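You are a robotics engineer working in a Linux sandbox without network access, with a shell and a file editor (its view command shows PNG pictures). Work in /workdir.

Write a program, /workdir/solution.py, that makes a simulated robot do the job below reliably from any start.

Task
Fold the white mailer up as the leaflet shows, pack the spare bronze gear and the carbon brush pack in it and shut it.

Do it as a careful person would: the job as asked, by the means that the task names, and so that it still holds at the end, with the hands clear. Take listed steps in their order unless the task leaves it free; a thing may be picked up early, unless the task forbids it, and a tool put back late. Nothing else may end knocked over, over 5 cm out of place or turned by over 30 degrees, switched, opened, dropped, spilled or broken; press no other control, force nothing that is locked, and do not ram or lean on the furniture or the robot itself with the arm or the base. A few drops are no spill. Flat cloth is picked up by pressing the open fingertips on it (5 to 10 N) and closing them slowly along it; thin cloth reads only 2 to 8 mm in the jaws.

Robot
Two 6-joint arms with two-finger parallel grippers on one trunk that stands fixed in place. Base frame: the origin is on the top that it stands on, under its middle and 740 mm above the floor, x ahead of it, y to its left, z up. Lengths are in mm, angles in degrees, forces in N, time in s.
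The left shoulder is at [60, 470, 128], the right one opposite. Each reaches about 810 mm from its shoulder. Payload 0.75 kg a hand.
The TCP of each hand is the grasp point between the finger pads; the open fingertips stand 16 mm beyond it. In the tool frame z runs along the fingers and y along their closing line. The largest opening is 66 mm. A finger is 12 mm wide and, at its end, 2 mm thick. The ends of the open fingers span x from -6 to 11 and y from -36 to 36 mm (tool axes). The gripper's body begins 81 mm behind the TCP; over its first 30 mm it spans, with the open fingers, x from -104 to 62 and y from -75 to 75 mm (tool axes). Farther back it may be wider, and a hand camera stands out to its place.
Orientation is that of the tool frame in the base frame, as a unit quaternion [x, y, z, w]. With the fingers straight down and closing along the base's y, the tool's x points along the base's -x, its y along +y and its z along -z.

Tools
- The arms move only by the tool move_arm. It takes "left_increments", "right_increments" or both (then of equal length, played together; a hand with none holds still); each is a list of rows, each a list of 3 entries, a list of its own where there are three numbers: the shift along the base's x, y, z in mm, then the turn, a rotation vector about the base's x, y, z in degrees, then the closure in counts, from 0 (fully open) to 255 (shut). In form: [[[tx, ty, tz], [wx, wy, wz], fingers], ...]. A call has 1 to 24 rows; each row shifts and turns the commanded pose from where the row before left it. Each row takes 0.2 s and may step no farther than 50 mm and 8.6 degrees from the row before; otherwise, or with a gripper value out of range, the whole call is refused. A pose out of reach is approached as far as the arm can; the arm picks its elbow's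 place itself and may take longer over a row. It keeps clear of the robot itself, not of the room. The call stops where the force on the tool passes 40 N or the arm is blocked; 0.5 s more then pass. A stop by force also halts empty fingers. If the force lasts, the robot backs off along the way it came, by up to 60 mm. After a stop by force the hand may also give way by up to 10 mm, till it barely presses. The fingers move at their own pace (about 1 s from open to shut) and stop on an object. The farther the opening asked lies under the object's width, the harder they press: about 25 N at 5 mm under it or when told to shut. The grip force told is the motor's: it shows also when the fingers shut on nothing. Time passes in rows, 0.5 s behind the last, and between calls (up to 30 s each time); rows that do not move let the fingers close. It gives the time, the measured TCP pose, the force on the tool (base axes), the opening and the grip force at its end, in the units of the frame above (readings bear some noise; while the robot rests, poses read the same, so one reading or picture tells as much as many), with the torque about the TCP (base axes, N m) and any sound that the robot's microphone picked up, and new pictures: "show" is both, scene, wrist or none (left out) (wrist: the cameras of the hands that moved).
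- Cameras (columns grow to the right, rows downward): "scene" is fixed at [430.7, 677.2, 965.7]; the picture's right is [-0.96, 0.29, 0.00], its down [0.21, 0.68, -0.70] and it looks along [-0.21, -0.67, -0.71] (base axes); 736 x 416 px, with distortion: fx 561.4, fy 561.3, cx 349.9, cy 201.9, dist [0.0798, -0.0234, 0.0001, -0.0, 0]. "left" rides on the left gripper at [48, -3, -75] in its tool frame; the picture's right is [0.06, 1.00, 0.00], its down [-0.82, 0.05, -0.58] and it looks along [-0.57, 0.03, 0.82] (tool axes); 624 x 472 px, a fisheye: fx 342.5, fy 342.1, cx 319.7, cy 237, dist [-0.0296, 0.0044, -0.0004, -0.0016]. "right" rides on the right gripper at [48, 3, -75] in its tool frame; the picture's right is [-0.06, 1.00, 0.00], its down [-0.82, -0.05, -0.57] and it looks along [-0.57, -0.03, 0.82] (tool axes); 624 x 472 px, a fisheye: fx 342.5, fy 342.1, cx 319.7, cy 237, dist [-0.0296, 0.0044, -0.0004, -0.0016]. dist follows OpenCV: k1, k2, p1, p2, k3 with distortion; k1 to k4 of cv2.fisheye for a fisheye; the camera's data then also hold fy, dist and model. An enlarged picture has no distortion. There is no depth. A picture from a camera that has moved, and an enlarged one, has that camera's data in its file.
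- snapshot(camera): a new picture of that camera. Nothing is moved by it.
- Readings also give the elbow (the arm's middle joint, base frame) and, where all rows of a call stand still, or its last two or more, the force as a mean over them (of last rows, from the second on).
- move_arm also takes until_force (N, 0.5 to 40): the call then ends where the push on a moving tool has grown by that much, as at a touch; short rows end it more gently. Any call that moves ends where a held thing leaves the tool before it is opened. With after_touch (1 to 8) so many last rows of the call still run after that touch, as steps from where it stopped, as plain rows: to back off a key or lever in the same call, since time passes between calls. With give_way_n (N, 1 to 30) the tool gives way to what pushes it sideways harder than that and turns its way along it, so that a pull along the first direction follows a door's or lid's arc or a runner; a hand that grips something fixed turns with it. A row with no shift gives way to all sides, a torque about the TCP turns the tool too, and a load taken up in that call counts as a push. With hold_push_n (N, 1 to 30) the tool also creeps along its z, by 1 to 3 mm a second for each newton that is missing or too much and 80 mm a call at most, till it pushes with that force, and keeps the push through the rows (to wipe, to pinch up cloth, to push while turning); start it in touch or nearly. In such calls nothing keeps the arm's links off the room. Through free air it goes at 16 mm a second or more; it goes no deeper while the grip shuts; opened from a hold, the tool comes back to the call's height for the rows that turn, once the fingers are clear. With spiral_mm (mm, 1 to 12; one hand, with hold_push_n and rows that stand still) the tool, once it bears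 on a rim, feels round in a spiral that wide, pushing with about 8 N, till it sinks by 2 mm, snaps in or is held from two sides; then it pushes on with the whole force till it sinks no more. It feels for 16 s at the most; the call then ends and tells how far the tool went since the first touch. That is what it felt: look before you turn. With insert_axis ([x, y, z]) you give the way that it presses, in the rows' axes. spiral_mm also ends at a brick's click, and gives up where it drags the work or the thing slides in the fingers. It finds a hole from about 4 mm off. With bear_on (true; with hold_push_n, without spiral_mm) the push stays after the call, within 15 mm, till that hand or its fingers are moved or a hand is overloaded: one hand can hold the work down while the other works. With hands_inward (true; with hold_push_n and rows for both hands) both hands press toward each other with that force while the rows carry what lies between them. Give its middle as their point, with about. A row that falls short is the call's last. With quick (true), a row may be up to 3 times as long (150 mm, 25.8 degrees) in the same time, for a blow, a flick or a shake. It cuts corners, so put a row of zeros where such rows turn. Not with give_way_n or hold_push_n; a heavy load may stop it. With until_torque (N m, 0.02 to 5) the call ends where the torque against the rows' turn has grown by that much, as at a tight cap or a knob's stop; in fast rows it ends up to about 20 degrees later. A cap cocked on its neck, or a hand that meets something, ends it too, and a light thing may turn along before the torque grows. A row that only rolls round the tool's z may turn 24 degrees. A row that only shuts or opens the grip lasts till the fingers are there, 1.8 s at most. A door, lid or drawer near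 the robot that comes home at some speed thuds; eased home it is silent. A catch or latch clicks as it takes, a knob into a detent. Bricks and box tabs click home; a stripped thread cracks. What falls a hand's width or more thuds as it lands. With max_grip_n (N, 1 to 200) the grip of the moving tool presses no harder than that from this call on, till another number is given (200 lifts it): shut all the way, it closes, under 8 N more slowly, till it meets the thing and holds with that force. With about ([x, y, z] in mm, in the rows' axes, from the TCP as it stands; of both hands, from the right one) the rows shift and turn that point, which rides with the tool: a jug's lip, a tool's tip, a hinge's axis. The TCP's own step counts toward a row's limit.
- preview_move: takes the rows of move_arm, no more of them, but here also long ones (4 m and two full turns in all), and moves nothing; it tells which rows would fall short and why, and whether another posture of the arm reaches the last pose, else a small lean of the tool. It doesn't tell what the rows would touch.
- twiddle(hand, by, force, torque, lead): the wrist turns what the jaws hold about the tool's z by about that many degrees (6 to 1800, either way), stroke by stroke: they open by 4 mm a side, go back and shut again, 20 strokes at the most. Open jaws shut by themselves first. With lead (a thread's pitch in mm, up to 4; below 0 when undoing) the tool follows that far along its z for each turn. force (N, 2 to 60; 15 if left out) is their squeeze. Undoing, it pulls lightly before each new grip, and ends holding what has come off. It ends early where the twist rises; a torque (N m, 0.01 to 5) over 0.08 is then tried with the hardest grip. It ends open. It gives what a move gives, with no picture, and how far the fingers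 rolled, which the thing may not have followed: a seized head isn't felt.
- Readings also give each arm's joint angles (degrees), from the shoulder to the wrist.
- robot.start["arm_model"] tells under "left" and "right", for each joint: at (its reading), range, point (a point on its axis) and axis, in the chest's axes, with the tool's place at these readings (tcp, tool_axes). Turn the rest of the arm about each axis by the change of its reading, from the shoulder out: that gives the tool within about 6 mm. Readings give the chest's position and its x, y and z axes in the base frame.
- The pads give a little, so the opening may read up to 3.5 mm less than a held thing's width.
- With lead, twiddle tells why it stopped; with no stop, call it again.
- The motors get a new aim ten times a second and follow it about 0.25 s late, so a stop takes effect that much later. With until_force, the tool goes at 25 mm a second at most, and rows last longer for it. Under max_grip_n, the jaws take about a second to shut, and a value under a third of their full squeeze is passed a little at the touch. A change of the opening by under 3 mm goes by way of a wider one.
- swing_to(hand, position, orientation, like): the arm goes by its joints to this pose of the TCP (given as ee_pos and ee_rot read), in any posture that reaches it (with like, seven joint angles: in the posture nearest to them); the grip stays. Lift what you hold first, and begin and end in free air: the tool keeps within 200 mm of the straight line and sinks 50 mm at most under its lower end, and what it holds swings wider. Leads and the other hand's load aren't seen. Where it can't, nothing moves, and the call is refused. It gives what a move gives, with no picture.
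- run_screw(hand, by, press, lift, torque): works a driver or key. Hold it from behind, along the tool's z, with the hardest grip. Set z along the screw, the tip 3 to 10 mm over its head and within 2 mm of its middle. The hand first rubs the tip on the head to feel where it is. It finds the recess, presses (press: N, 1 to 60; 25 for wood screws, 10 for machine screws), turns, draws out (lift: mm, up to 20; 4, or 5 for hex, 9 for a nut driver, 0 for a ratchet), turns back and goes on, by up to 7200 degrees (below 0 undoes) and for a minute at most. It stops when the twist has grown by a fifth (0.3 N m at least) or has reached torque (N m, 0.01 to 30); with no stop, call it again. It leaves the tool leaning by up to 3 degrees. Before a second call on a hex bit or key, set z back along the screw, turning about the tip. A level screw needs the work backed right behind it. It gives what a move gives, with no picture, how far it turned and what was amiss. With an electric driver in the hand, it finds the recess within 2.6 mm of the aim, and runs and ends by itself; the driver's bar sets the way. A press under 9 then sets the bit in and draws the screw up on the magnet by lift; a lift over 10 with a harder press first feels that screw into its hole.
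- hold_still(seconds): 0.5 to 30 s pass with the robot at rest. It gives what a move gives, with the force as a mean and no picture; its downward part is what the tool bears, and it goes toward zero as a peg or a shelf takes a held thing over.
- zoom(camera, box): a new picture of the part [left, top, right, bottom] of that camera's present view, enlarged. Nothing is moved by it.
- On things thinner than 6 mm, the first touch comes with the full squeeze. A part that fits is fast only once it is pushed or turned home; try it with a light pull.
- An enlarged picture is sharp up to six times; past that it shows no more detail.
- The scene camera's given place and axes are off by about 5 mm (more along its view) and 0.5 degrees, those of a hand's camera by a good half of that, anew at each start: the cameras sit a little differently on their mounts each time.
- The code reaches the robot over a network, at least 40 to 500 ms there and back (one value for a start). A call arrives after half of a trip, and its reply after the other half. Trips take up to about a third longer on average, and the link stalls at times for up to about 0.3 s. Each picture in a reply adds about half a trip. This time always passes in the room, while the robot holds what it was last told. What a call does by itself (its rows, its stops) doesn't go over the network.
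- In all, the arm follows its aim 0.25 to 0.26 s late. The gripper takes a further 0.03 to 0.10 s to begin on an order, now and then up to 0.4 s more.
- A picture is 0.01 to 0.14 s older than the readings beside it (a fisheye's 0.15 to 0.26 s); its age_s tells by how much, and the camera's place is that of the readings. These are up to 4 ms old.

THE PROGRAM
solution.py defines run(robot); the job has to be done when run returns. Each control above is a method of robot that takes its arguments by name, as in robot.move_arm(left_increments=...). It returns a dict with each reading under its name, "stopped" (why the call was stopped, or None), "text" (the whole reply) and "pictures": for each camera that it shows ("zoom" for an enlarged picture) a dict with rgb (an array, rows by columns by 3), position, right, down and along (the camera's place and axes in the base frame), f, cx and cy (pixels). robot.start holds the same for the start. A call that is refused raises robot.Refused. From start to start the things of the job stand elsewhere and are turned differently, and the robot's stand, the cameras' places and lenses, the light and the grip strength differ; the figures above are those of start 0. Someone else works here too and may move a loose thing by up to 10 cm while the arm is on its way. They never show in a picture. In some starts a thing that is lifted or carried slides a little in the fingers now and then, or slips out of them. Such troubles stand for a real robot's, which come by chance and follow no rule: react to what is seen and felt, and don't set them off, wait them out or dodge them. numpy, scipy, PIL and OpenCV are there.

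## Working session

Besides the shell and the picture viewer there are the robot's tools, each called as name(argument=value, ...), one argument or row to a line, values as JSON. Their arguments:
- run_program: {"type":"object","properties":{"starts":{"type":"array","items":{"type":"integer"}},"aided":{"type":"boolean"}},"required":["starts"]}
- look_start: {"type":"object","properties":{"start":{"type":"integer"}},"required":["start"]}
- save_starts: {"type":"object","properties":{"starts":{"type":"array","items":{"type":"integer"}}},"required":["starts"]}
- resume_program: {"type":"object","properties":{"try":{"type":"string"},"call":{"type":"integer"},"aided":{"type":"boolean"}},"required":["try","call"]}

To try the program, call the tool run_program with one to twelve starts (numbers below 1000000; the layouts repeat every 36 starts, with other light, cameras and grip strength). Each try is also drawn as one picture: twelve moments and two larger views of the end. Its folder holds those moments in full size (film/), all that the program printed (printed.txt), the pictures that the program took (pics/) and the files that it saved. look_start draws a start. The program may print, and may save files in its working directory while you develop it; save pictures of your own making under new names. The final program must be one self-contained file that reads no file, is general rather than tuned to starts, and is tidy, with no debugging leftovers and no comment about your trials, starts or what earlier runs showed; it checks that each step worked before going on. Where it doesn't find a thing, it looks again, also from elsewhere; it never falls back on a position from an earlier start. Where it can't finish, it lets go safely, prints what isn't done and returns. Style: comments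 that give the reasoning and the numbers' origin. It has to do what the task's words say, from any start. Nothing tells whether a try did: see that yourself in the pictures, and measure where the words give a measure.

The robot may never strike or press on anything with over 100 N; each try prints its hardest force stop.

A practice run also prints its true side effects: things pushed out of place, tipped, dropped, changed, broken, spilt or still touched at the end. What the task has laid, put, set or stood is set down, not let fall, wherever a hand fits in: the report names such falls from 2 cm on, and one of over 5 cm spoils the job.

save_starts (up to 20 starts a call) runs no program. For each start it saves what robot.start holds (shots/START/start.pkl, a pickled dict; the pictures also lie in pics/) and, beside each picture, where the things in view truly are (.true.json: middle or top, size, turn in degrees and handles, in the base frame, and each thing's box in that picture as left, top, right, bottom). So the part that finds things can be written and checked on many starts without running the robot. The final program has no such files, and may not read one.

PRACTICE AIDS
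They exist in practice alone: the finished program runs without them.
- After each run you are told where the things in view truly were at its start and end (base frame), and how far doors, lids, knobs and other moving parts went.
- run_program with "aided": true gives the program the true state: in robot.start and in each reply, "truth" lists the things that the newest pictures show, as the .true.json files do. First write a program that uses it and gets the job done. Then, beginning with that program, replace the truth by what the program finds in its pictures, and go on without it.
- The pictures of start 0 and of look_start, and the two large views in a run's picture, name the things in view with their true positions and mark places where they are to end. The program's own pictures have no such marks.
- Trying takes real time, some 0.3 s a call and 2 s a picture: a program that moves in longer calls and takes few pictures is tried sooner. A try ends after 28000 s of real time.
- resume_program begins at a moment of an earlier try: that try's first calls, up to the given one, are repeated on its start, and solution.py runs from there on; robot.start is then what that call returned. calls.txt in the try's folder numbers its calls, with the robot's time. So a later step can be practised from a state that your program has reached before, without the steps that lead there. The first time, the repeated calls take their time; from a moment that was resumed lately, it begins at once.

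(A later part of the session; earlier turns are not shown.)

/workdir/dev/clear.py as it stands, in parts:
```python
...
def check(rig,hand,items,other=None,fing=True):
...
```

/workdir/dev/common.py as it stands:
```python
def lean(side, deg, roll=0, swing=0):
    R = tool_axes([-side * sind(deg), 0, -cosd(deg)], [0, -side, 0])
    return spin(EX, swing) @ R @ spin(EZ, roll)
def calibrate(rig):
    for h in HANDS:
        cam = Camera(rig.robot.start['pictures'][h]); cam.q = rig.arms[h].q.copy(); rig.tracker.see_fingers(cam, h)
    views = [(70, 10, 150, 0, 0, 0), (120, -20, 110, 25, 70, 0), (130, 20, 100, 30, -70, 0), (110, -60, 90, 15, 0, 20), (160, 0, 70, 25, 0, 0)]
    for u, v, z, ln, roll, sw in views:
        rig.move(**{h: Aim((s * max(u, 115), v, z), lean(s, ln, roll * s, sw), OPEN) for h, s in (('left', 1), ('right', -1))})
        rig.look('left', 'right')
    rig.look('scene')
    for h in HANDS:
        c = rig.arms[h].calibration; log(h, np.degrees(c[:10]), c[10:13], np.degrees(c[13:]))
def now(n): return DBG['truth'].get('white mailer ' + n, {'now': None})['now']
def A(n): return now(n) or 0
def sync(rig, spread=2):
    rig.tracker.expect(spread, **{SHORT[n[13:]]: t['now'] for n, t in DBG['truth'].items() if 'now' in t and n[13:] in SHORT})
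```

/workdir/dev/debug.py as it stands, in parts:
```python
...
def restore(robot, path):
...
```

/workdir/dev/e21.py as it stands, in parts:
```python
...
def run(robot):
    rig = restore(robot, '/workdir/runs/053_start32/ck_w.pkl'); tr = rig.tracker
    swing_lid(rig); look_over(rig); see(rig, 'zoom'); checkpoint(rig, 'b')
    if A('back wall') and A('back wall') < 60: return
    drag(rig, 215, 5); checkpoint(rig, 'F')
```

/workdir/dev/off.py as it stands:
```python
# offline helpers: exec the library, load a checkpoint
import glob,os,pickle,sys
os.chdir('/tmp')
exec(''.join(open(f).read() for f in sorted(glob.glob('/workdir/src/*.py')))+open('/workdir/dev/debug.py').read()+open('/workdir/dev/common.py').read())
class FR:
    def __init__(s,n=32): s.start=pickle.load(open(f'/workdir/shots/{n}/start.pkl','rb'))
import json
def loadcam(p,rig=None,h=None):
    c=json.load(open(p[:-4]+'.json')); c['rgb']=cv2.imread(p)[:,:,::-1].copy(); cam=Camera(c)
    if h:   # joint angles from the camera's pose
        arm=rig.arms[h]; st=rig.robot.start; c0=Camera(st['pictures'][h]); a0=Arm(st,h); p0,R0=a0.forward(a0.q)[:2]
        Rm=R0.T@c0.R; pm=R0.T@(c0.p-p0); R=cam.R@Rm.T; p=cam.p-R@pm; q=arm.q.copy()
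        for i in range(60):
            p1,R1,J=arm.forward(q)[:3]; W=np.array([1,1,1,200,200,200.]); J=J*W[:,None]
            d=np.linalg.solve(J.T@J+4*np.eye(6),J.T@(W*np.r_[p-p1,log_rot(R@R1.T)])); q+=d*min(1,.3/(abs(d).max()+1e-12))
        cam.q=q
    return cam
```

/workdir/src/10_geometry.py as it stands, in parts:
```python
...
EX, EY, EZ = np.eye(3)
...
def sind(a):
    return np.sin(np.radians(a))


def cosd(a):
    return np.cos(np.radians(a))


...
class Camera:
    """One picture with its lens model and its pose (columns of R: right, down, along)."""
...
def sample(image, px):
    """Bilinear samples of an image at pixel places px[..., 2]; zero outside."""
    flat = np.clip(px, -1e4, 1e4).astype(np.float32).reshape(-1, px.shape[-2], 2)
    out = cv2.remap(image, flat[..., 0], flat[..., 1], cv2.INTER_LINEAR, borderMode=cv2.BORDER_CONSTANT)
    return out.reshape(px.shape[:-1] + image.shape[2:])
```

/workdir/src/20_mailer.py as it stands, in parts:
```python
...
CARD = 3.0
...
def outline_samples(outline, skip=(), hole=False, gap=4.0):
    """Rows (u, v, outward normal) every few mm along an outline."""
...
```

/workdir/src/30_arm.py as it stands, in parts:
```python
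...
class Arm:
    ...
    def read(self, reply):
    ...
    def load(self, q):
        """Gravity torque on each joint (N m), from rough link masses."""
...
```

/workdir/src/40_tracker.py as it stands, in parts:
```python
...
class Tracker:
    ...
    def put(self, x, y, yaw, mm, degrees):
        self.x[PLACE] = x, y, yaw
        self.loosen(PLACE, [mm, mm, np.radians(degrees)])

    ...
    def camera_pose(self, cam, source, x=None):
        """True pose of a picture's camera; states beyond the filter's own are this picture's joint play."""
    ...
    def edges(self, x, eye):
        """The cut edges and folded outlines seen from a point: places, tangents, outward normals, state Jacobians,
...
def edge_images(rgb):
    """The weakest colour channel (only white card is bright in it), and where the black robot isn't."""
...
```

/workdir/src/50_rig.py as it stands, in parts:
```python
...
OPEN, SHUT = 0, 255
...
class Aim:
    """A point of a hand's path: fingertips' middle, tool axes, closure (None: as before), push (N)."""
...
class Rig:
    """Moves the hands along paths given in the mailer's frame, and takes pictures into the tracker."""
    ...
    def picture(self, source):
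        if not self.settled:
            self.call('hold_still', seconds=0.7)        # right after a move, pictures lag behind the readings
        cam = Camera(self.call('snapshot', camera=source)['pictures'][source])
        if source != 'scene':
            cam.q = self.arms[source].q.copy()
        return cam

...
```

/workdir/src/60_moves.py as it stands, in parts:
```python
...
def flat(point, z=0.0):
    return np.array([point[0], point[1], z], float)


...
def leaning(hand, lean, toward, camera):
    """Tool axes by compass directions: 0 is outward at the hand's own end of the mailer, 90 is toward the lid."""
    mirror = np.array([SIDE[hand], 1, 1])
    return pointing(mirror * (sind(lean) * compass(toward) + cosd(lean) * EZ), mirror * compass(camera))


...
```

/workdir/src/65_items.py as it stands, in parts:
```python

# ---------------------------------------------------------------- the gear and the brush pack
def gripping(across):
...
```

View /tmp/a.png

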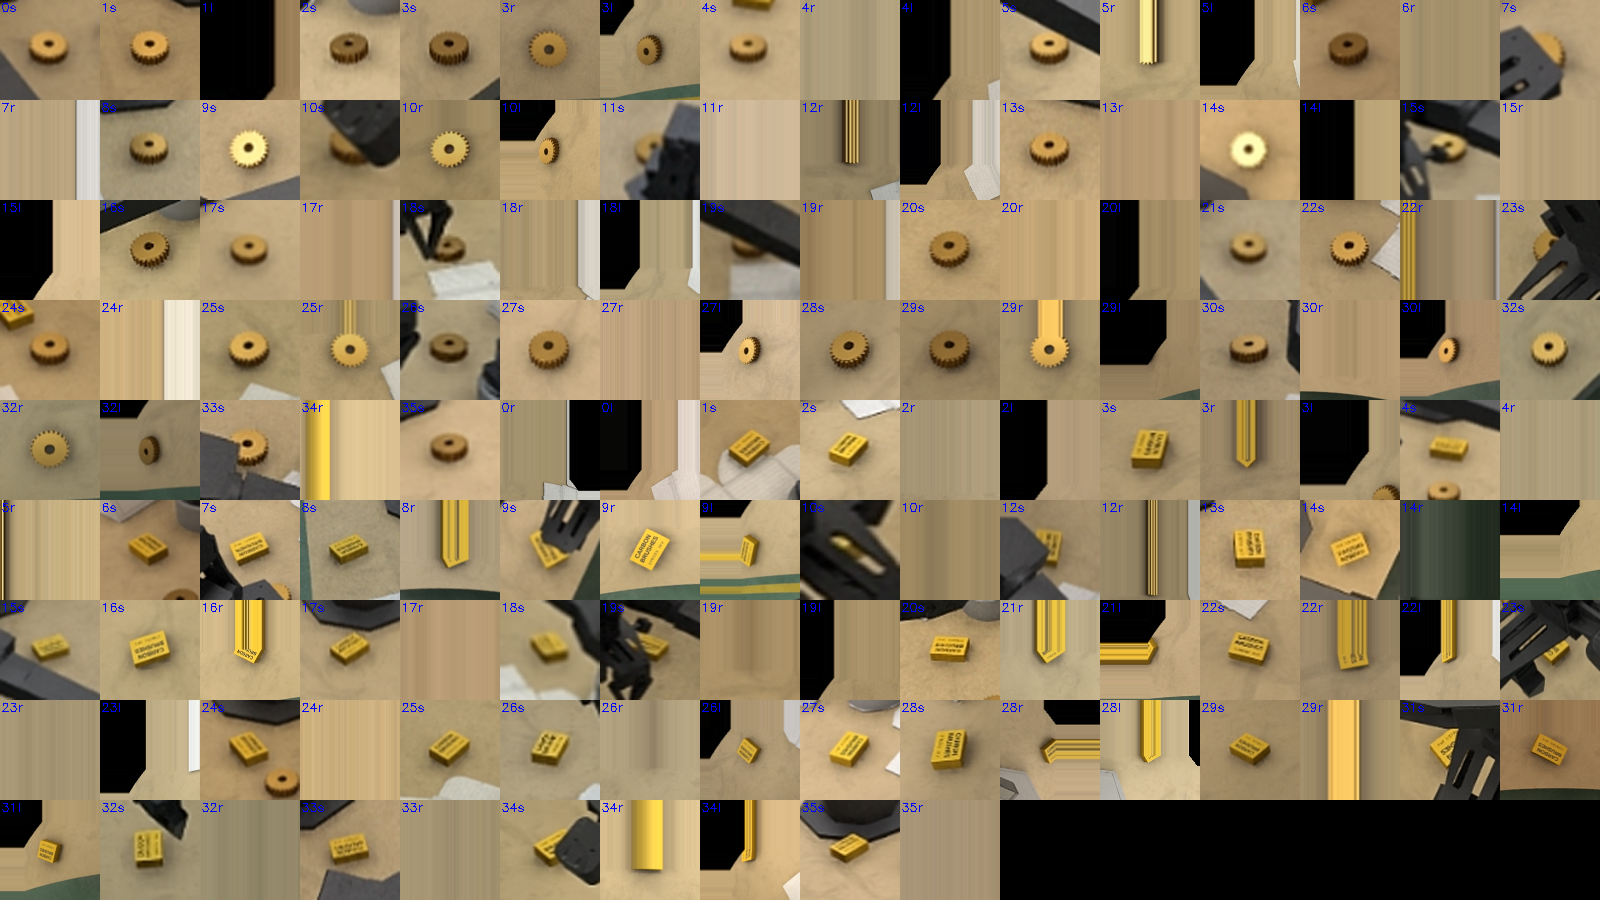

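```bash
cd /workdir; cat > src/45_finding.py <<'E'


# ---------------------------------------------------------------- finding things anywhere on the table
GRID = 4.0
TABLE = np.stack(np.meshgrid(np.arange(-280, 600, GRID), np.arange(-560, 560, GRID), 0, indexing='ij'), -1)[:, :, 0]


def project(points, cam, pose):
    """Pixel places; what lies behind the camera goes outside the picture."""
    return np.where(((points - pose[0]) @ pose[1][:, 2] > 20)[..., None], cam.project(points, pose), -1e3)


def search_mailer(tracker, cam, source, yaws):
    """The place (x, y, yaw) at which the mailer's outline, as it is folded now, best fits a picture's edges."""
    pose = tracker.camera_pose(cam, source)
    px = project(TABLE + CARD * EZ, cam, pose)
    light, clear = (sample(image, px) for image in edge_images(cam.rgb))
    slope = np.stack(np.gradient(light), -1) * (cv2.erode(clear, np.ones((3, 3))) > .99)[..., None]
    slope = cv2.GaussianBlur(slope / np.maximum(np.linalg.norm(slope, axis=-1, keepdims=True), .1), (0, 0), 1)
    best, x, half = (-1, None), tracker.x.copy(), 80
    for x[2] in yaws:
        points, _, normals, _, darkens = tracker.edges(x, pose[0])
        shadow = pose[0] + (points - pose[0]) * (pose[0][2] - CARD) / (pose[0][2] - points[:, 2:])
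        cell = np.rint((shadow[:, :2] - x[:2]) / GRID).astype(int) + half
        used = darkens & (np.abs(cell - half) <= half).all(1)
        kernel = np.zeros((2, 2 * half + 1, 2 * half + 1), np.float32)
        kernel[:, cell[used, 0], cell[used, 1]] = -normals[used, :2].T
        score = sum(cv2.filter2D(slope[..., i], -1, kernel[i], borderType=cv2.BORDER_CONSTANT) for i in range(2))
        cell = np.unravel_index(score.argmax(), score.shape)
        if score[cell] > best[0]:
            best = score[cell], (*TABLE[cell][:2], x[2])
    log('   search', source, np.round(best[0]), np.array(best[1]) * [1, 1, 57.3])  # DEV
    return best[1]


def colour_images(rgb):
    """How much a picture looks like bronze or yellow card, and how much yellower than the wooden top it is."""
    red, green, blue = np.moveaxis(np.log(cv2.GaussianBlur(rgb.astype(np.float32), (0, 0), .7) + 10), -1, 0)
    yellow = (red + green) / 2 - blue
    wood = (yellow > .15) & (yellow < .8) & (red > green) & (red > np.log(90))
    if wood.mean() < .02:
        return np.zeros_like(red), np.zeros_like(red)
    top = np.median(yellow[wood])
    glare = np.clip(green - np.percentile(green[wood], 90) - .08, 0, 1) * (yellow > .6 * top)
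    return np.clip((yellow - top - .1) / .25 + glare / .15, 0, 1), yellow - top


class Part:
    """A thing to be packed: its outline from above (rows of x, y and outward normal), its height, its grip width."""

    def __init__(self, name, outline, height, width, yellowness, yaws):
        self.name, self.outline, self.height, self.width = name, outline_samples(np.array(outline, float), gap=3), height, width
        self.yellowness, self.yaws = yellowness, yaws

    def fit(self, cam, pose, like, place):
        """The place (x, y, yaw) near this one where the silhouette stands out most, and by how much (0 to 1)."""
        place, yaws = np.array([place[0], place[1], 0.0]), self.yaws
        for count, mm, off in ((4, 3.0, 5), (3, 1.0, 2.5)):
            shifts = mm * np.arange(-count, count + 1)
            tries = place + np.stack(np.meshgrid(shifts, shifts, yaws), -1).reshape(-1, 3)
            turns = np.exp(1j * tries[:, 2:])
            at = tries[:, :1] + 1j * tries[:, 1:2] + turns * (self.outline[:, :2] @ [1, 1j])
            out = turns * (self.outline[:, 2:] @ [1, 1j])
            z = self.height * (((pose[0][:2] @ [1, 1j] - at) / out).real < 0)     # the near side shows its foot
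            inner, outer = (sample(like, project(np.stack([p.real, p.imag, z], -1), cam, pose))
                            for p in (at - off * out, at + off * out))
            score = (inner - outer).mean(1)
            place, yaws = tries[score.argmax()], yaws / 12 - yaws.mean() / 12
        return place, score.max()


# Sizes were measured on rectified pictures. The gear is bronze; the pack's yellow is far purer.
GEAR = Part('gear', [23 * np.array([cosd(a), sind(a)]) for a in range(0, 360, 15)], 16, 46, (-1, .8), np.zeros(1))
PACK = Part('brush pack', [(26, 18), (-26, 18), (-26, -18), (26, -18)], 17, 36, (.8, 9), np.radians(np.arange(0, 180, 10.)))


def spot_parts(tracker, cam, source):
    """name -> (place, score) of the parts that a picture shows."""
    pose = tracker.camera_pose(cam, source)
    like, yellow = colour_images(cam.rgb)
    px = project(TABLE + 10 * EZ, cam, pose)
    above, seen = sample(like, px), sample(np.ones_like(like), px)
    radius = GRID * np.hypot(*np.indices((25, 25)) - 12)
    core, ring = radius < 19, (radius > 39) & (radius < 48)
    blobs = cv2.filter2D(above, -1, core / core.sum() - 4 * ring / ring.sum()) * (cv2.erode(seen, core.astype(np.uint8)) > .99)
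    found = {}
    for _ in range(4):
        cell = np.unravel_index(blobs.argmax(), blobs.shape)
        if blobs[cell] < .3:
            break
        near = np.linalg.norm(TABLE - TABLE[cell], axis=-1)
        blobs[near < 40] = 0
        level = np.percentile(sample(yellow, px[near < 16][None]), 60)
        fits = {part.name: part.fit(cam, pose, like, TABLE[cell]) for part in (GEAR, PACK)}
        log('   blob', TABLE[cell][:2], round(level, 2), *[(f[0][:2], round(f[0][2] * 57.3), round(f[1], 2)) for f in fits.values()])  # DEV
        for part in (GEAR, PACK):
            place, score = fits[part.name]
            if part.yellowness[0] < level <= part.yellowness[1] and score > max(.45, found.get(part.name, (0, 0))[1]):
                found[part.name] = place, score
    return found
E
cat > /tmp/t1.py <<'E'
exec(open('/workdir/dev/off.py').read())
import time
for s in range(36):
    rig=Rig(FR(s)); tr=rig.tracker; st=rig.robot.start
    T={}
    for f in glob.glob(f'/workdir/shots/{s}/pics/*.true.json'):
        for t in json.load(open(f))['things']: T[t['name']]=t
    m=T['white mailer']; o=f'{s}'
    log=lambda *a:L.append(a)
    for src in ('scene','left','right'):
        L=[]
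        cam=Camera(st['pictures'][src])
        if src!='scene': cam.q=rig.arms[src].q.copy()
        if src=='scene':
            t0=time.time(); p=search_mailer(tr,cam,src,np.radians(np.arange(0,360,3.)))
            o+=f" {L[-1][2]:.0f} d({p[0]-m['centre'][0]:.0f},{p[1]-m['centre'][1]:.0f},{(np.degrees(p[2])-m['yaw']+180)%360-180:.0f}) {time.time()-t0:.1f}s"; L=[]
        spot_parts(tr,cam,src)
        for b in L:
            who=[n for n in ('spare bronze gear','carbon brush pack') if n in T and np.hypot(*(np.array(T[n]['centre'][:2])-b[1]))<45]
            if who:
                k=3 if 'gear' in who[0] else 4; d=b[k][0]-T[who[0]]['centre'][:2]
                o+=f" |{src[0]} {who[0][-4:]} L{b[2]:.2f} g{b[3][2]:.2f} p{b[4][2]:.2f} d{np.hypot(*d):.0f}"+(f" y{(b[4][1]-T[who[0]]['yaw']+90)%180-90:.0f}" if k==4 else '')
            else: o+=f" |{src[0]} ???{b[1]} L{b[2]:.2f} g{b[3][2]:.2f} p{b[4][2]:.2f}"
    print(o)
E
python3 /tmp/t1.py
```

```text
0 177 d(14,-10,0) 2.0s |s gear L0.37 g0.64 p0.36 d19 |l ???[360.  56.] L0.55 g0.19 p0.39 |l ???[356. 232.] L0.63 g0.17 p0.39 |l ???[364. -80.] L0.56 g0.23 p0.39 |l ???[ 368. -384.] L0.51 g0.22 p0.34 |r ???[504. -24.] L0.66 g0.26 p0.24 |r ???[ 452. -380.] L0.60 g0.24 p0.38
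1 90 d(-7,0,2) 1.9s |s pack L0.68 g0.43 p0.89 d10 y-1 |s gear L0.38 g0.70 p0.36 d7 |s ???[496. 180.] L0.60 g0.36 p0.47 |s ???[ 496. -524.] L0.62 g0.26 p0.30 |l ???[ 444. -348.] L0.59 g0.23 p0.34 |l ???[428. 340.] L0.63 g0.19 p0.39 |l ???[436. 124.] L0.59 g0.20 p0.40 |l ???[436. -24.] L0.56 g0.24 p0.40 |r ???[516.   4.] L0.62 g0.26 p0.34
2 164 d(-9,-19,0) 2.0s |s gear L0.50 g0.62 p0.36 d18 |s pack L0.84 g0.43 p0.72 d19 y-1 |l ???[480. 360.] L0.58 g0.24 p0.40 |l ???[ 432. -148.] L0.58 g0.22 p0.37 |r ???[432. -92.] L0.56 g0.24 p0.39 |r ???[452. 332.] L0.64 g0.22 p0.35 |r ???[436.  24.] L0.55 g0.25 p0.40 |r ???[ 420. -428.] L0.55 g0.21 p0.23
3 219 d(-5,13,0) 1.7s |s gear L0.42 g0.76 p0.39 d9 |s pack L0.76 g0.42 p0.79 d9 y0 |l gear L0.43 g0.92 p0.42 d9 |l ???[ 428. -348.] L0.53 g0.21 p0.34 |l ???[404. 292.] L0.60 g0.18 p0.38 |r gear L0.47 g0.98 p0.36 d18 |r ???[440. 220.] L0.67 g0.26 p0.35 |r ???[ 456. -172.] L0.60 g0.27 p0.42 |r ???[ 468. -396.] L0.59 g0.24 p0.42
4 248 d(-7,-1,-2) 1.5s |s gear L0.38 g0.48 p0.34 d8 |s pack L0.75 g0.45 p0.60 d8 y-3 |l ???[432. 372.] L0.59 g0.20 p0.38 |l ???[440.  44.] L0.57 g0.21 p0.36 |l ???[436. 192.] L0.57 g0.21 p0.38 |l ???[ 444. -280.] L0.54 g0.22 p0.34 |r ???[ 436. -176.] L0.57 g0.23 p0.40 |r ???[456. 248.] L0.65 g0.23 p0.34 |r ???[440. -56.] L0.58 g0.23 p0.39
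5 155 d(-5,-14,-1) 1.6s |s gear L0.37 g0.59 p0.35 d21 |s ???[528. 236.] L0.58 g0.37 p0.41 |s ???[ 528. -312.] L0.57 g0.24 p0.37 |s ???[ 532. -536.] L0.56 g0.21 p0.36 |l ???[432. 212.] L0.57 g0.22 p0.41 |l ???[432.  44.] L0.55 g0.25 p0.40 |l ???[428. 432.] L0.68 g0.21 p0.40 |l ???[ 436. -312.] L0.59 g0.22 p0.34 |r ???[420. 324.] L0.68 g0.21 p0.38 |r ???[396. -16.] L0.57 g0.25 p0.40
6 153 d(12,-7,0) 1.7s |s gear L0.43 g0.63 p0.39 d10 |s pack L0.88 g0.44 p0.80 d13 y1 |l ???[ 448. -228.] L0.55 g0.25 p0.34 |l ???[448. 492.] L0.63 g0.21 p0.40 |r ???[416. 264.] L0.65 g0.23 p0.36 |r ???[ 408. -480.] L0.55 g0.20 p0.34
7 196 d(-2,2,-1) 1.7s |s pack L0.72 g0.47 p0.87 d2 y1 |s gear L0.37 g0.28 p0.21 d3 |r ???[416.  40.] L0.62 g0.27 p0.36
8 214 d(4,10,1) 1.6s |s gear L0.39 g0.62 p0.37 d11 |s pack L0.70 g0.45 p0.80 d10 y-1 |s ???[508. 156.] L0.57 g0.40 p0.52 |r ???[416. -32.] L0.64 g0.23 p0.36
9 206 d(7,-12,0) 1.5s |s gear L0.15 g0.74 p0.37 d14 |s pack L0.57 g0.34 p0.59 d13 y0 |l pack L0.86 g0.54 p0.69 d20 y0 |l ???[424. 352.] L0.62 g0.17 p0.39 |l ???[ 412. -280.] L0.52 g0.20 p0.35 |l ???[420. 180.] L0.58 g0.23 p0.39 |r pack L0.76 g0.47 p0.96 d2 y2 |r ???[448. 156.] L0.65 g0.23 p0.36 |r ???[ 456. -252.] L0.56 g0.22 p0.40 |r ???[ 456. -104.] L0.59 g0.21 p0.40
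10 169 d(-4,-15,-1) 1.7s |s gear L0.39 g0.31 p0.27 d20 |l gear L0.40 g0.94 p0.40 d26 |l ???[596. 492.] L0.59 g0.29 p0.29 |l ???[376. 276.] L0.64 g0.20 p0.39 |l ???[392. -64.] L0.56 g0.23 p0.36 |r gear L0.27 g0.91 p0.37 d19 |r ???[ 416. -324.] L0.63 g0.25 p0.41 |r ???[ 420. -120.] L0.60 g0.26 p0.41 |r ???[428. 252.] L0.67 g0.27 p0.27
11 188 d(-18,7,0) 2.1s |s gear L0.36 g0.21 p0.22 d21 |l ???[428. 152.] L0.57 g0.23 p0.40 |l ???[ 428. -300.] L0.56 g0.22 p0.34 |l ???[428.  16.] L0.56 g0.21 p0.39 |l ???[428. 336.] L0.66 g0.21 p0.39 |r ???[460. 156.] L0.66 g0.24 p0.35 |r ???[ 460. -136.] L0.58 g0.23 p0.40 |r ???[ 456. -268.] L0.53 g0.24 p0.39
12 130 d(-5,-9,1) 2.0s |s pack L0.50 g0.37 p0.57 d11 y-1 |l ???[596. 396.] L0.41 g0.12 p0.31 |l ???[ 348. -368.] L0.55 g0.21 p0.36 |r ???[456. 112.] L0.63 g0.29 p0.23 |r ???[ 428. -272.] L0.60 g0.21 p0.41 |r ???[ 416. -428.] L0.58 g0.23 p0.39
13 195 d(-5,-5,-2) 1.6s |s gear L0.39 g0.73 p0.36 d12 |s pack L0.71 g0.49 p0.76 d11 y1 |l ???[560. -48.] L0.60 g0.26 p0.25 |l ???[524. 380.] L0.58 g0.25 p0.41 |r ???[496.  -4.] L0.65 g0.25 p0.35
14 159 d(-2,5,1) 1.6s |s pack L0.66 g0.51 p0.49 d1 y-3 |s ???[ 536. -552.] L0.53 g0.33 p0.52 |s gear L-0.09 g0.20 p0.20 d7 |s ???[528. 484.] L0.68 g0.37 p0.63 |l ???[596. 416.] L0.35 g0.13 p0.28 |l ???[368. 264.] L0.67 g0.21 p0.39 |l ???[364. -76.] L0.56 g0.24 p0.39 |l ???[ 364. -388.] L0.57 g0.20 p0.34
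15 239 d(-11,-4,-1) 2.0s |s pack L0.61 g0.43 p0.59 d12 y-2 |s gear L0.33 g0.39 p0.31 d14 |l ???[412.  28.] L0.56 g0.22 p0.40 |l ???[ 428. -304.] L0.55 g0.22 p0.34 |l ???[396. 368.] L0.64 g0.20 p0.39 |r ???[444. 184.] L0.67 g0.25 p0.35
16 52 d(115,-208,-38) 1.7s |s pack L0.61 g0.49 p0.86 d4 y0 |s gear L0.47 g0.92 p0.37 d7 |l ???[504. 392.] L0.59 g0.24 p0.41 |l ???[ 448. -124.] L0.57 g0.21 p0.37 |r pack L0.60 g0.33 p0.55 d17 y-2 |r ???[416. 256.] L0.65 g0.18 p0.36
17 234 d(-2,-2,0) 1.5s |s gear L0.40 g0.62 p0.32 d2 |s pack L0.82 g0.43 p0.64 d4 y-2 |l ???[468.  28.] L0.56 g0.23 p0.24 |r ???[468.  84.] L0.67 g0.26 p0.35 |r ???[ 472. -276.] L0.60 g0.27 p0.42 |r ???[ 476. -464.] L0.59 g0.24 p0.41
18 236 d(-21,5,0) 1.5s |s gear L0.41 g0.26 p0.28 d22 |s pack L0.65 g0.37 p0.52 d23 y-1 |l ???[368. 244.] L0.62 g0.17 p0.39 |l ???[396. -80.] L0.56 g0.22 p0.36 |l ???[384.  72.] L0.57 g0.23 p0.40 |r ???[444.  28.] L0.65 g0.23 p0.23 |r ???[ 428. -320.] L0.59 g0.23 p0.41
19 189 d(6,21,-2) 1.5s |s pack L0.65 g0.39 p0.45 d25 y-9 |s gear L0.43 g0.29 p0.20 d24 |l ???[436. 352.] L0.65 g0.21 p0.38 |l ???[436. -32.] L0.54 g0.24 p0.38 |l ???[436.  92.] L0.56 g0.21 p0.39 |l ???[ 436. -368.] L0.50 g0.21 p0.35 |r ???[ 444. -192.] L0.59 g0.25 p0.42 |r ???[ 448. -456.] L0.58 g0.25 p0.41 |r ???[444. 216.] L0.66 g0.22 p0.37
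20 101 d(8,4,0) 1.5s |s gear L0.43 g0.81 p0.40 d12 |s pack L0.92 g0.47 p0.77 d12 y-1 |l ???[404. 444.] L0.68 g0.18 p0.39 |l ???[ 416. -300.] L0.56 g0.16 p0.37 |r ???[432. -60.] L0.58 g0.27 p0.40 |r ???[408. 208.] L0.64 g0.23 p0.37 |r ???[ 444. -216.] L0.56 g0.21 p0.35
21 192 d(-1,6,0) 1.6s |s gear L0.37 g0.49 p0.32 d7 |l pack L0.93 g0.38 p0.40 d17 y44 |l ???[392. 256.] L0.54 g0.19 p0.35 |l ???[ 372. -404.] L0.53 g0.22 p0.35 |l ???[380. -84.] L0.55 g0.24 p0.40 |r pack L0.73 g0.35 p0.47 d32 y-1 |r ???[476. -32.] L0.62 g0.26 p0.23 |r ???[ 456. -404.] L0.56 g0.24 p0.41
22 111 d(-4,6,-1) 1.6s |s pack L0.74 g0.45 p0.85 d8 y0 |s gear L0.42 g0.82 p0.38 d9 |l ???[ 248. -184.] L0.72 g0.27 p0.32 |l ???[452. 412.] L0.65 g0.21 p0.39 |l ???[444. 148.] L0.56 g0.23 p0.39 |l ???[444.  16.] L0.56 g0.23 p0.40 |r pack L0.66 g0.36 p0.44 d41 y-4 |r ???[ 432. -324.] L0.60 g0.24 p0.41 |r ???[408. 268.] L0.68 g0.23 p0.38 |r ???[ 424. -108.] L0.59 g0.28 p0.41
23 130 d(-11,17,-1) 1.7s |s pack L0.78 g0.41 p0.42 d28 y-7 |s gear L0.41 g0.24 p0.21 d13 |l ???[428. -20.] L0.56 g0.25 p0.40 |l ???[ 424. -344.] L0.54 g0.21 p0.35 |l ???[432. 112.] L0.57 g0.21 p0.40 |l ???[432. 296.] L0.61 g0.21 p0.39 |r ???[432.  92.] L0.62 g0.22 p0.38 |r ???[ 476. -560.] L0.54 g0.20 p0.30
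24 232 d(4,-9,1) 1.9s |s gear L0.38 g0.76 p0.38 d12 |s pack L0.78 g0.39 p0.78 d13 y0 |l ???[484. 416.] L0.59 g0.23 p0.39 |l ???[500.  76.] L0.58 g0.22 p0.34 |r ???[ 476. -248.] L0.61 g0.26 p0.41 |r ???[500. 156.] L0.68 g0.23 p0.37 |r ???[ 456. -552.] L0.59 g0.22 p0.21 |r ???[ 460. -460.] L0.63 g0.26 p0.36
25 202 d(11,-1,1) 1.8s |s gear L0.41 g0.80 p0.37 d12 |s pack L0.69 g0.40 p0.84 d11 y1 |l ???[452. 104.] L0.54 g0.21 p0.22 |r gear L0.37 g0.97 p0.34 d11 |r ???[440. 224.] L0.68 g0.25 p0.34
26 227 d(-7,-21,-1) 1.5s |s gear L0.40 g0.45 p0.32 d27 |s pack L0.69 g0.38 p0.63 d25 y-1 |l pack L0.76 g0.41 p0.92 d16 y0 |l ???[ 436. -352.] L0.57 g0.24 p0.33 |l ???[428. 300.] L0.58 g0.26 p0.41 |l ???[424. 504.] L0.63 g0.23 p0.41 |r ???[428. 232.] L0.63 g0.23 p0.35 |r ???[428. -48.] L0.57 g0.24 p0.37 |r ???[ 428. -204.] L0.57 g0.19 p0.36
27 131 d(3,-4,-1) 1.5s |s gear L0.47 g0.91 p0.40 d3 |s pack L0.77 g0.39 p0.92 d3 y0 |s ???[596. 176.] L0.70 g0.31 p0.46 |s ???[ 596. -204.] L0.64 g0.35 p0.39 |l gear L0.39 g0.80 p0.38 d16 |l ???[396. 316.] L0.67 g0.20 p0.39 |l ???[396.  84.] L0.56 g0.22 p0.36 |l ???[ 400. -404.] L0.61 g0.22 p0.34 |r ???[460.  56.] L0.67 g0.26 p0.24
28 211 d(4,-10,0) 1.4s |s gear L0.46 g0.95 p0.38 d6 |s pack L0.83 g0.43 p0.88 d7 y0 |r pack L0.52 g0.59 p0.63 d33 y3
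29 174 d(-2,-5,-1) 1.5s |s gear L0.43 g0.90 p0.39 d4 |s pack L0.82 g0.42 p0.95 d4 y1 |l ???[596. 464.] L0.59 g0.23 p0.57 |l ???[416. -12.] L0.55 g0.23 p0.40 |l ???[ 432. -324.] L0.53 g0.22 p0.34 |r gear L0.44 g0.87 p0.44 d13 |r ???[396. 244.] L0.67 g0.25 p0.35
30 156 d(15,-5,-1) 1.6s |s gear L0.42 g0.54 p0.33 d20 |s ???[512. 204.] L0.58 g0.32 p0.35 |l gear L0.38 g0.96 p0.39 d8 |l ???[ 436. -360.] L0.53 g0.22 p0.34 |l ???[424. 316.] L0.65 g0.18 p0.39 |l ???[428.  96.] L0.54 g0.21 p0.39 |r ???[484.  24.] L0.62 g0.22 p0.35
31 165 d(-13,6,-1) 1.5s |s pack L0.76 g0.40 p0.50 d13 y-2 |s ???[ 560. -236.] L0.57 g0.39 p0.53 |l pack L0.85 g0.45 p0.99 d19 y1 |l ???[440. -60.] L0.55 g0.22 p0.39 |l ???[ 452. -384.] L0.57 g0.23 p0.34 |l ???[428. 304.] L0.67 g0.20 p0.39 |r pack L0.74 g0.49 p0.98 d14 y3 |r ???[ 476. -456.] L0.61 g0.24 p0.41 |r ???[456.  92.] L0.72 g0.24 p0.36 |r ???[ 468. -260.] L0.61 g0.26 p0.42
32 196 d(-15,15,0) 1.5s |s gear L0.40 g0.74 p0.35 d20 |s pack L0.79 g0.47 p0.63 d23 y-5 |l gear L0.40 g0.64 p0.39 d10 |l ???[392. 276.] L0.62 g0.20 p0.37 |l ???[380. -64.] L0.56 g0.22 p0.39 |l ???[ 368. -396.] L0.57 g0.22 p0.35 |r gear L0.46 g0.99 p0.36 d11 |r ???[ 428. -428.] L0.58 g0.25 p0.42 |r ???[ 424. -196.] L0.59 g0.27 p0.41 |r ???[420. 172.] L0.66 g0.21 p0.38
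33 124 d(5,-4,0) 1.5s |s pack L0.72 g0.49 p0.66 d9 y0 |s gear L0.41 g0.56 p0.40 d7 |l ???[432. 336.] L0.62 g0.19 p0.39 |l ???[424. 108.] L0.53 g0.23 p0.38 |r ???[436. 152.] L0.66 g0.23 p0.36 |r ???[ 424. -172.] L0.56 g0.24 p0.41 |r ???[ 416. -328.] L0.55 g0.22 p0.39
34 197 d(-8,12,-1) 1.5s |s pack L0.73 g0.37 p0.53 d18 y2 |l pack L0.79 g0.41 p0.44 d5 y77 |l ???[448. 148.] L0.57 g0.20 p0.36 |l ???[ 412. -316.] L0.56 g0.20 p0.36 |l ???[436.  -4.] L0.56 g0.26 p0.40 |r ???[460. 172.] L0.65 g0.23 p0.35 |r ???[ 440. -164.] L0.57 g0.25 p0.40
35 151 d(-4,-8,1) 2.2s |s gear L0.43 g0.49 p0.34 d8 |s pack L0.74 g0.43 p0.52 d9 y3 |r ???[480. -24.] L0.64 g0.25 p0.35
```

```bash
cd /workdir; cat > /tmp/t2.py <<'E'
for f in ('off','clear','search'): exec(open(f'/workdir/dev/{f}.py').read())
rig=restore(FR(32),'/workdir/runs/053_start32/ck_w.pkl'); print(rig.tracker.x[:3])
rig.tracker.put(303,5,np.pi/2,1,1)
for at,ln,az,cam in (((62,-20),33,0,90),((62,10),33,0,90),((62,10),35,-35,90),((62,10),35,-45,45),((62,10),33,-60,30),((62,10),30,-30,60),((50,10),30,-70,20)):
    print(at,ln,az,cam)
    check(rig,'left',[(Aim(flat(at,5),leaning('left',ln,az,cam),SHUT),{'back':b}) for b in (0,80,100)])
E
python3 /tmp/t2.py; python3 - <<'E'
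exec(open('/workdir/dev/off.py').read())
import subprocess
print(open('/workdir/dev/ortho.py').read()[:900])
E
```

```text
[299.9   4.1   1.6]
(62, -20) 33 0 90
{'back': 0} [ 62 -20   5] [ 46  21 110  46  32   8] fp-table 14, fm-table 18
{'back': 80} [ 62 -20   5] [ 46  21 110  46  32   8] fp-table 14, fm-table 18
{'back': 100} [ 62 -20   5] [ 46  21 110  46  32   8] cam-w+ -1, fp-table 14, fm-table 18
(62, 10) 33 0 90
{'back': 0} [62 10  5] [ 50  18 114  47  29   9] fp-table 14, fm-table 18
{'back': 80} [62 10  5] [ 50  18 114  47  29   9] cam-w+ 1, fp-table 14, fm-table 18
{'back': 100} [62 10  5] [ 50  18 114  47  29   9] rail-lid -1, cam-w+ 6, wrist-w+ -1, fp-be+ 3, fm-w+ -1
(62, 10) 35 -35 90
{'back': 0} [62 10  5] [44 27 99 44 55 10] fp-floor 8, fm-table 15
{'back': 80} [62 10  5] [44 27 99 44 55 10] fp-floor 8, fm-table 15
{'back': 100} [62 10  5] [44 27 99 44 55 10] cam-w+ -0, fp-floor 8, fm-table 15
(62, 10) 35 -45 45
{'back': 0} [62 10  5] [ 44  31  93  40  63 -24] rail-fe+ 2, fp-fe+ 8, fm-table 18
{'back': 80} [62 10  5] [ 44  31  93  40  63 -24] rail-fe+ 2, fp-fe+ 8, fm-table 18
{'back': 100} [62 10  5] [ 44  31  93  40  63 -24] rail-lid -0, fp-fe+ 8, fm-table 18
(62, 10) 33 -60 30
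{'back': 0} [62 10  5] [ 45  35  84  33  73 -30] rail-fe+ 0, fp-front 4, fm-table 18
{'back': 80} [62 10  5] [ 45  35  84  33  73 -30] rail-fe+ 0, fp-front 4, fm-table 18
{'back': 100} [62 10  5] [ 45  35  84  33  73 -30] rail-w+ -1, fp-front 4, fm-table 18
(62, 10) 30 -30 60
{'back': 0} [62 10  5] [ 46  25 101  38  51  -9] fp-table 14, fm-table 19
{'back': 80} [62 10  5] [ 46  25 101  38  51  -9] fp-table 14, fm-table 19
{'back': 100} [62 10  5] [ 46  25 101  38  51  -9] rail-lid -1, cam-w+ 1, wrist-w+ 2, fp-table 14, fm-w+ 7
(50, 10) 30 -70 20
{'back': 0} [50 10  5] [ 48  39  76  28  78 -32] rail-fe+ 1, fp-front 7, fm-table 19
{'back': 80} [50 10  5] [ 48  39  76  28  78 -32] rail-fe+ 1, fp-front 7, fm-table 19
{'back': 100} [50 10  5] [ 48  39  76  28  78 -32] rail-lid -1, fp-front 7, fm-table 19
# top-down rectified scene pictures: python3 dev/ortho.py starts... -> /tmp/a.png
import sys,pickle
exec(open('/workdir/src/10_geometry.py').read())
ims=[]
for s in sys.argv[1:]:
    st=pickle.load(open(f'/workdir/shots/{s}/start.pkl','rb')); c=Camera(st['pictures']['scene'])
    xs=np.arange(-350,500,3.); ys=np.arange(-520,450,3.)
    P=np.stack([*np.meshgrid(xs,ys[::-1]),np.zeros((len(ys),len(xs)))],-1)
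    im=sample(c.rgb,c.project(P))[:,:,::-1].copy()
    f=lambda x,y:(int((x+350)/3),int((449-y)/3))
    for x0,y0,col in ((205,5,(0,0,255)),):
        for n,(a,b,cc,d) in dict(a=(106,206,-107,-206),b=(-107,120,-200,-120),c=(-200,67,-251,-67)).items():
            cv2.rectangle(im,f(x0+a,y0+b),f(x0+cc,y0+d),col,1)
    cv2.putText(im,s,(5,15),0,.5,(0,255,0),1); ims.append(im)
while len(ims)%6: ims.append(0*im)
cv2.imwrite('/tmp/a.png',np.vstack([np.hstack(ims[i:i+6]) for i in range(0,len(
```

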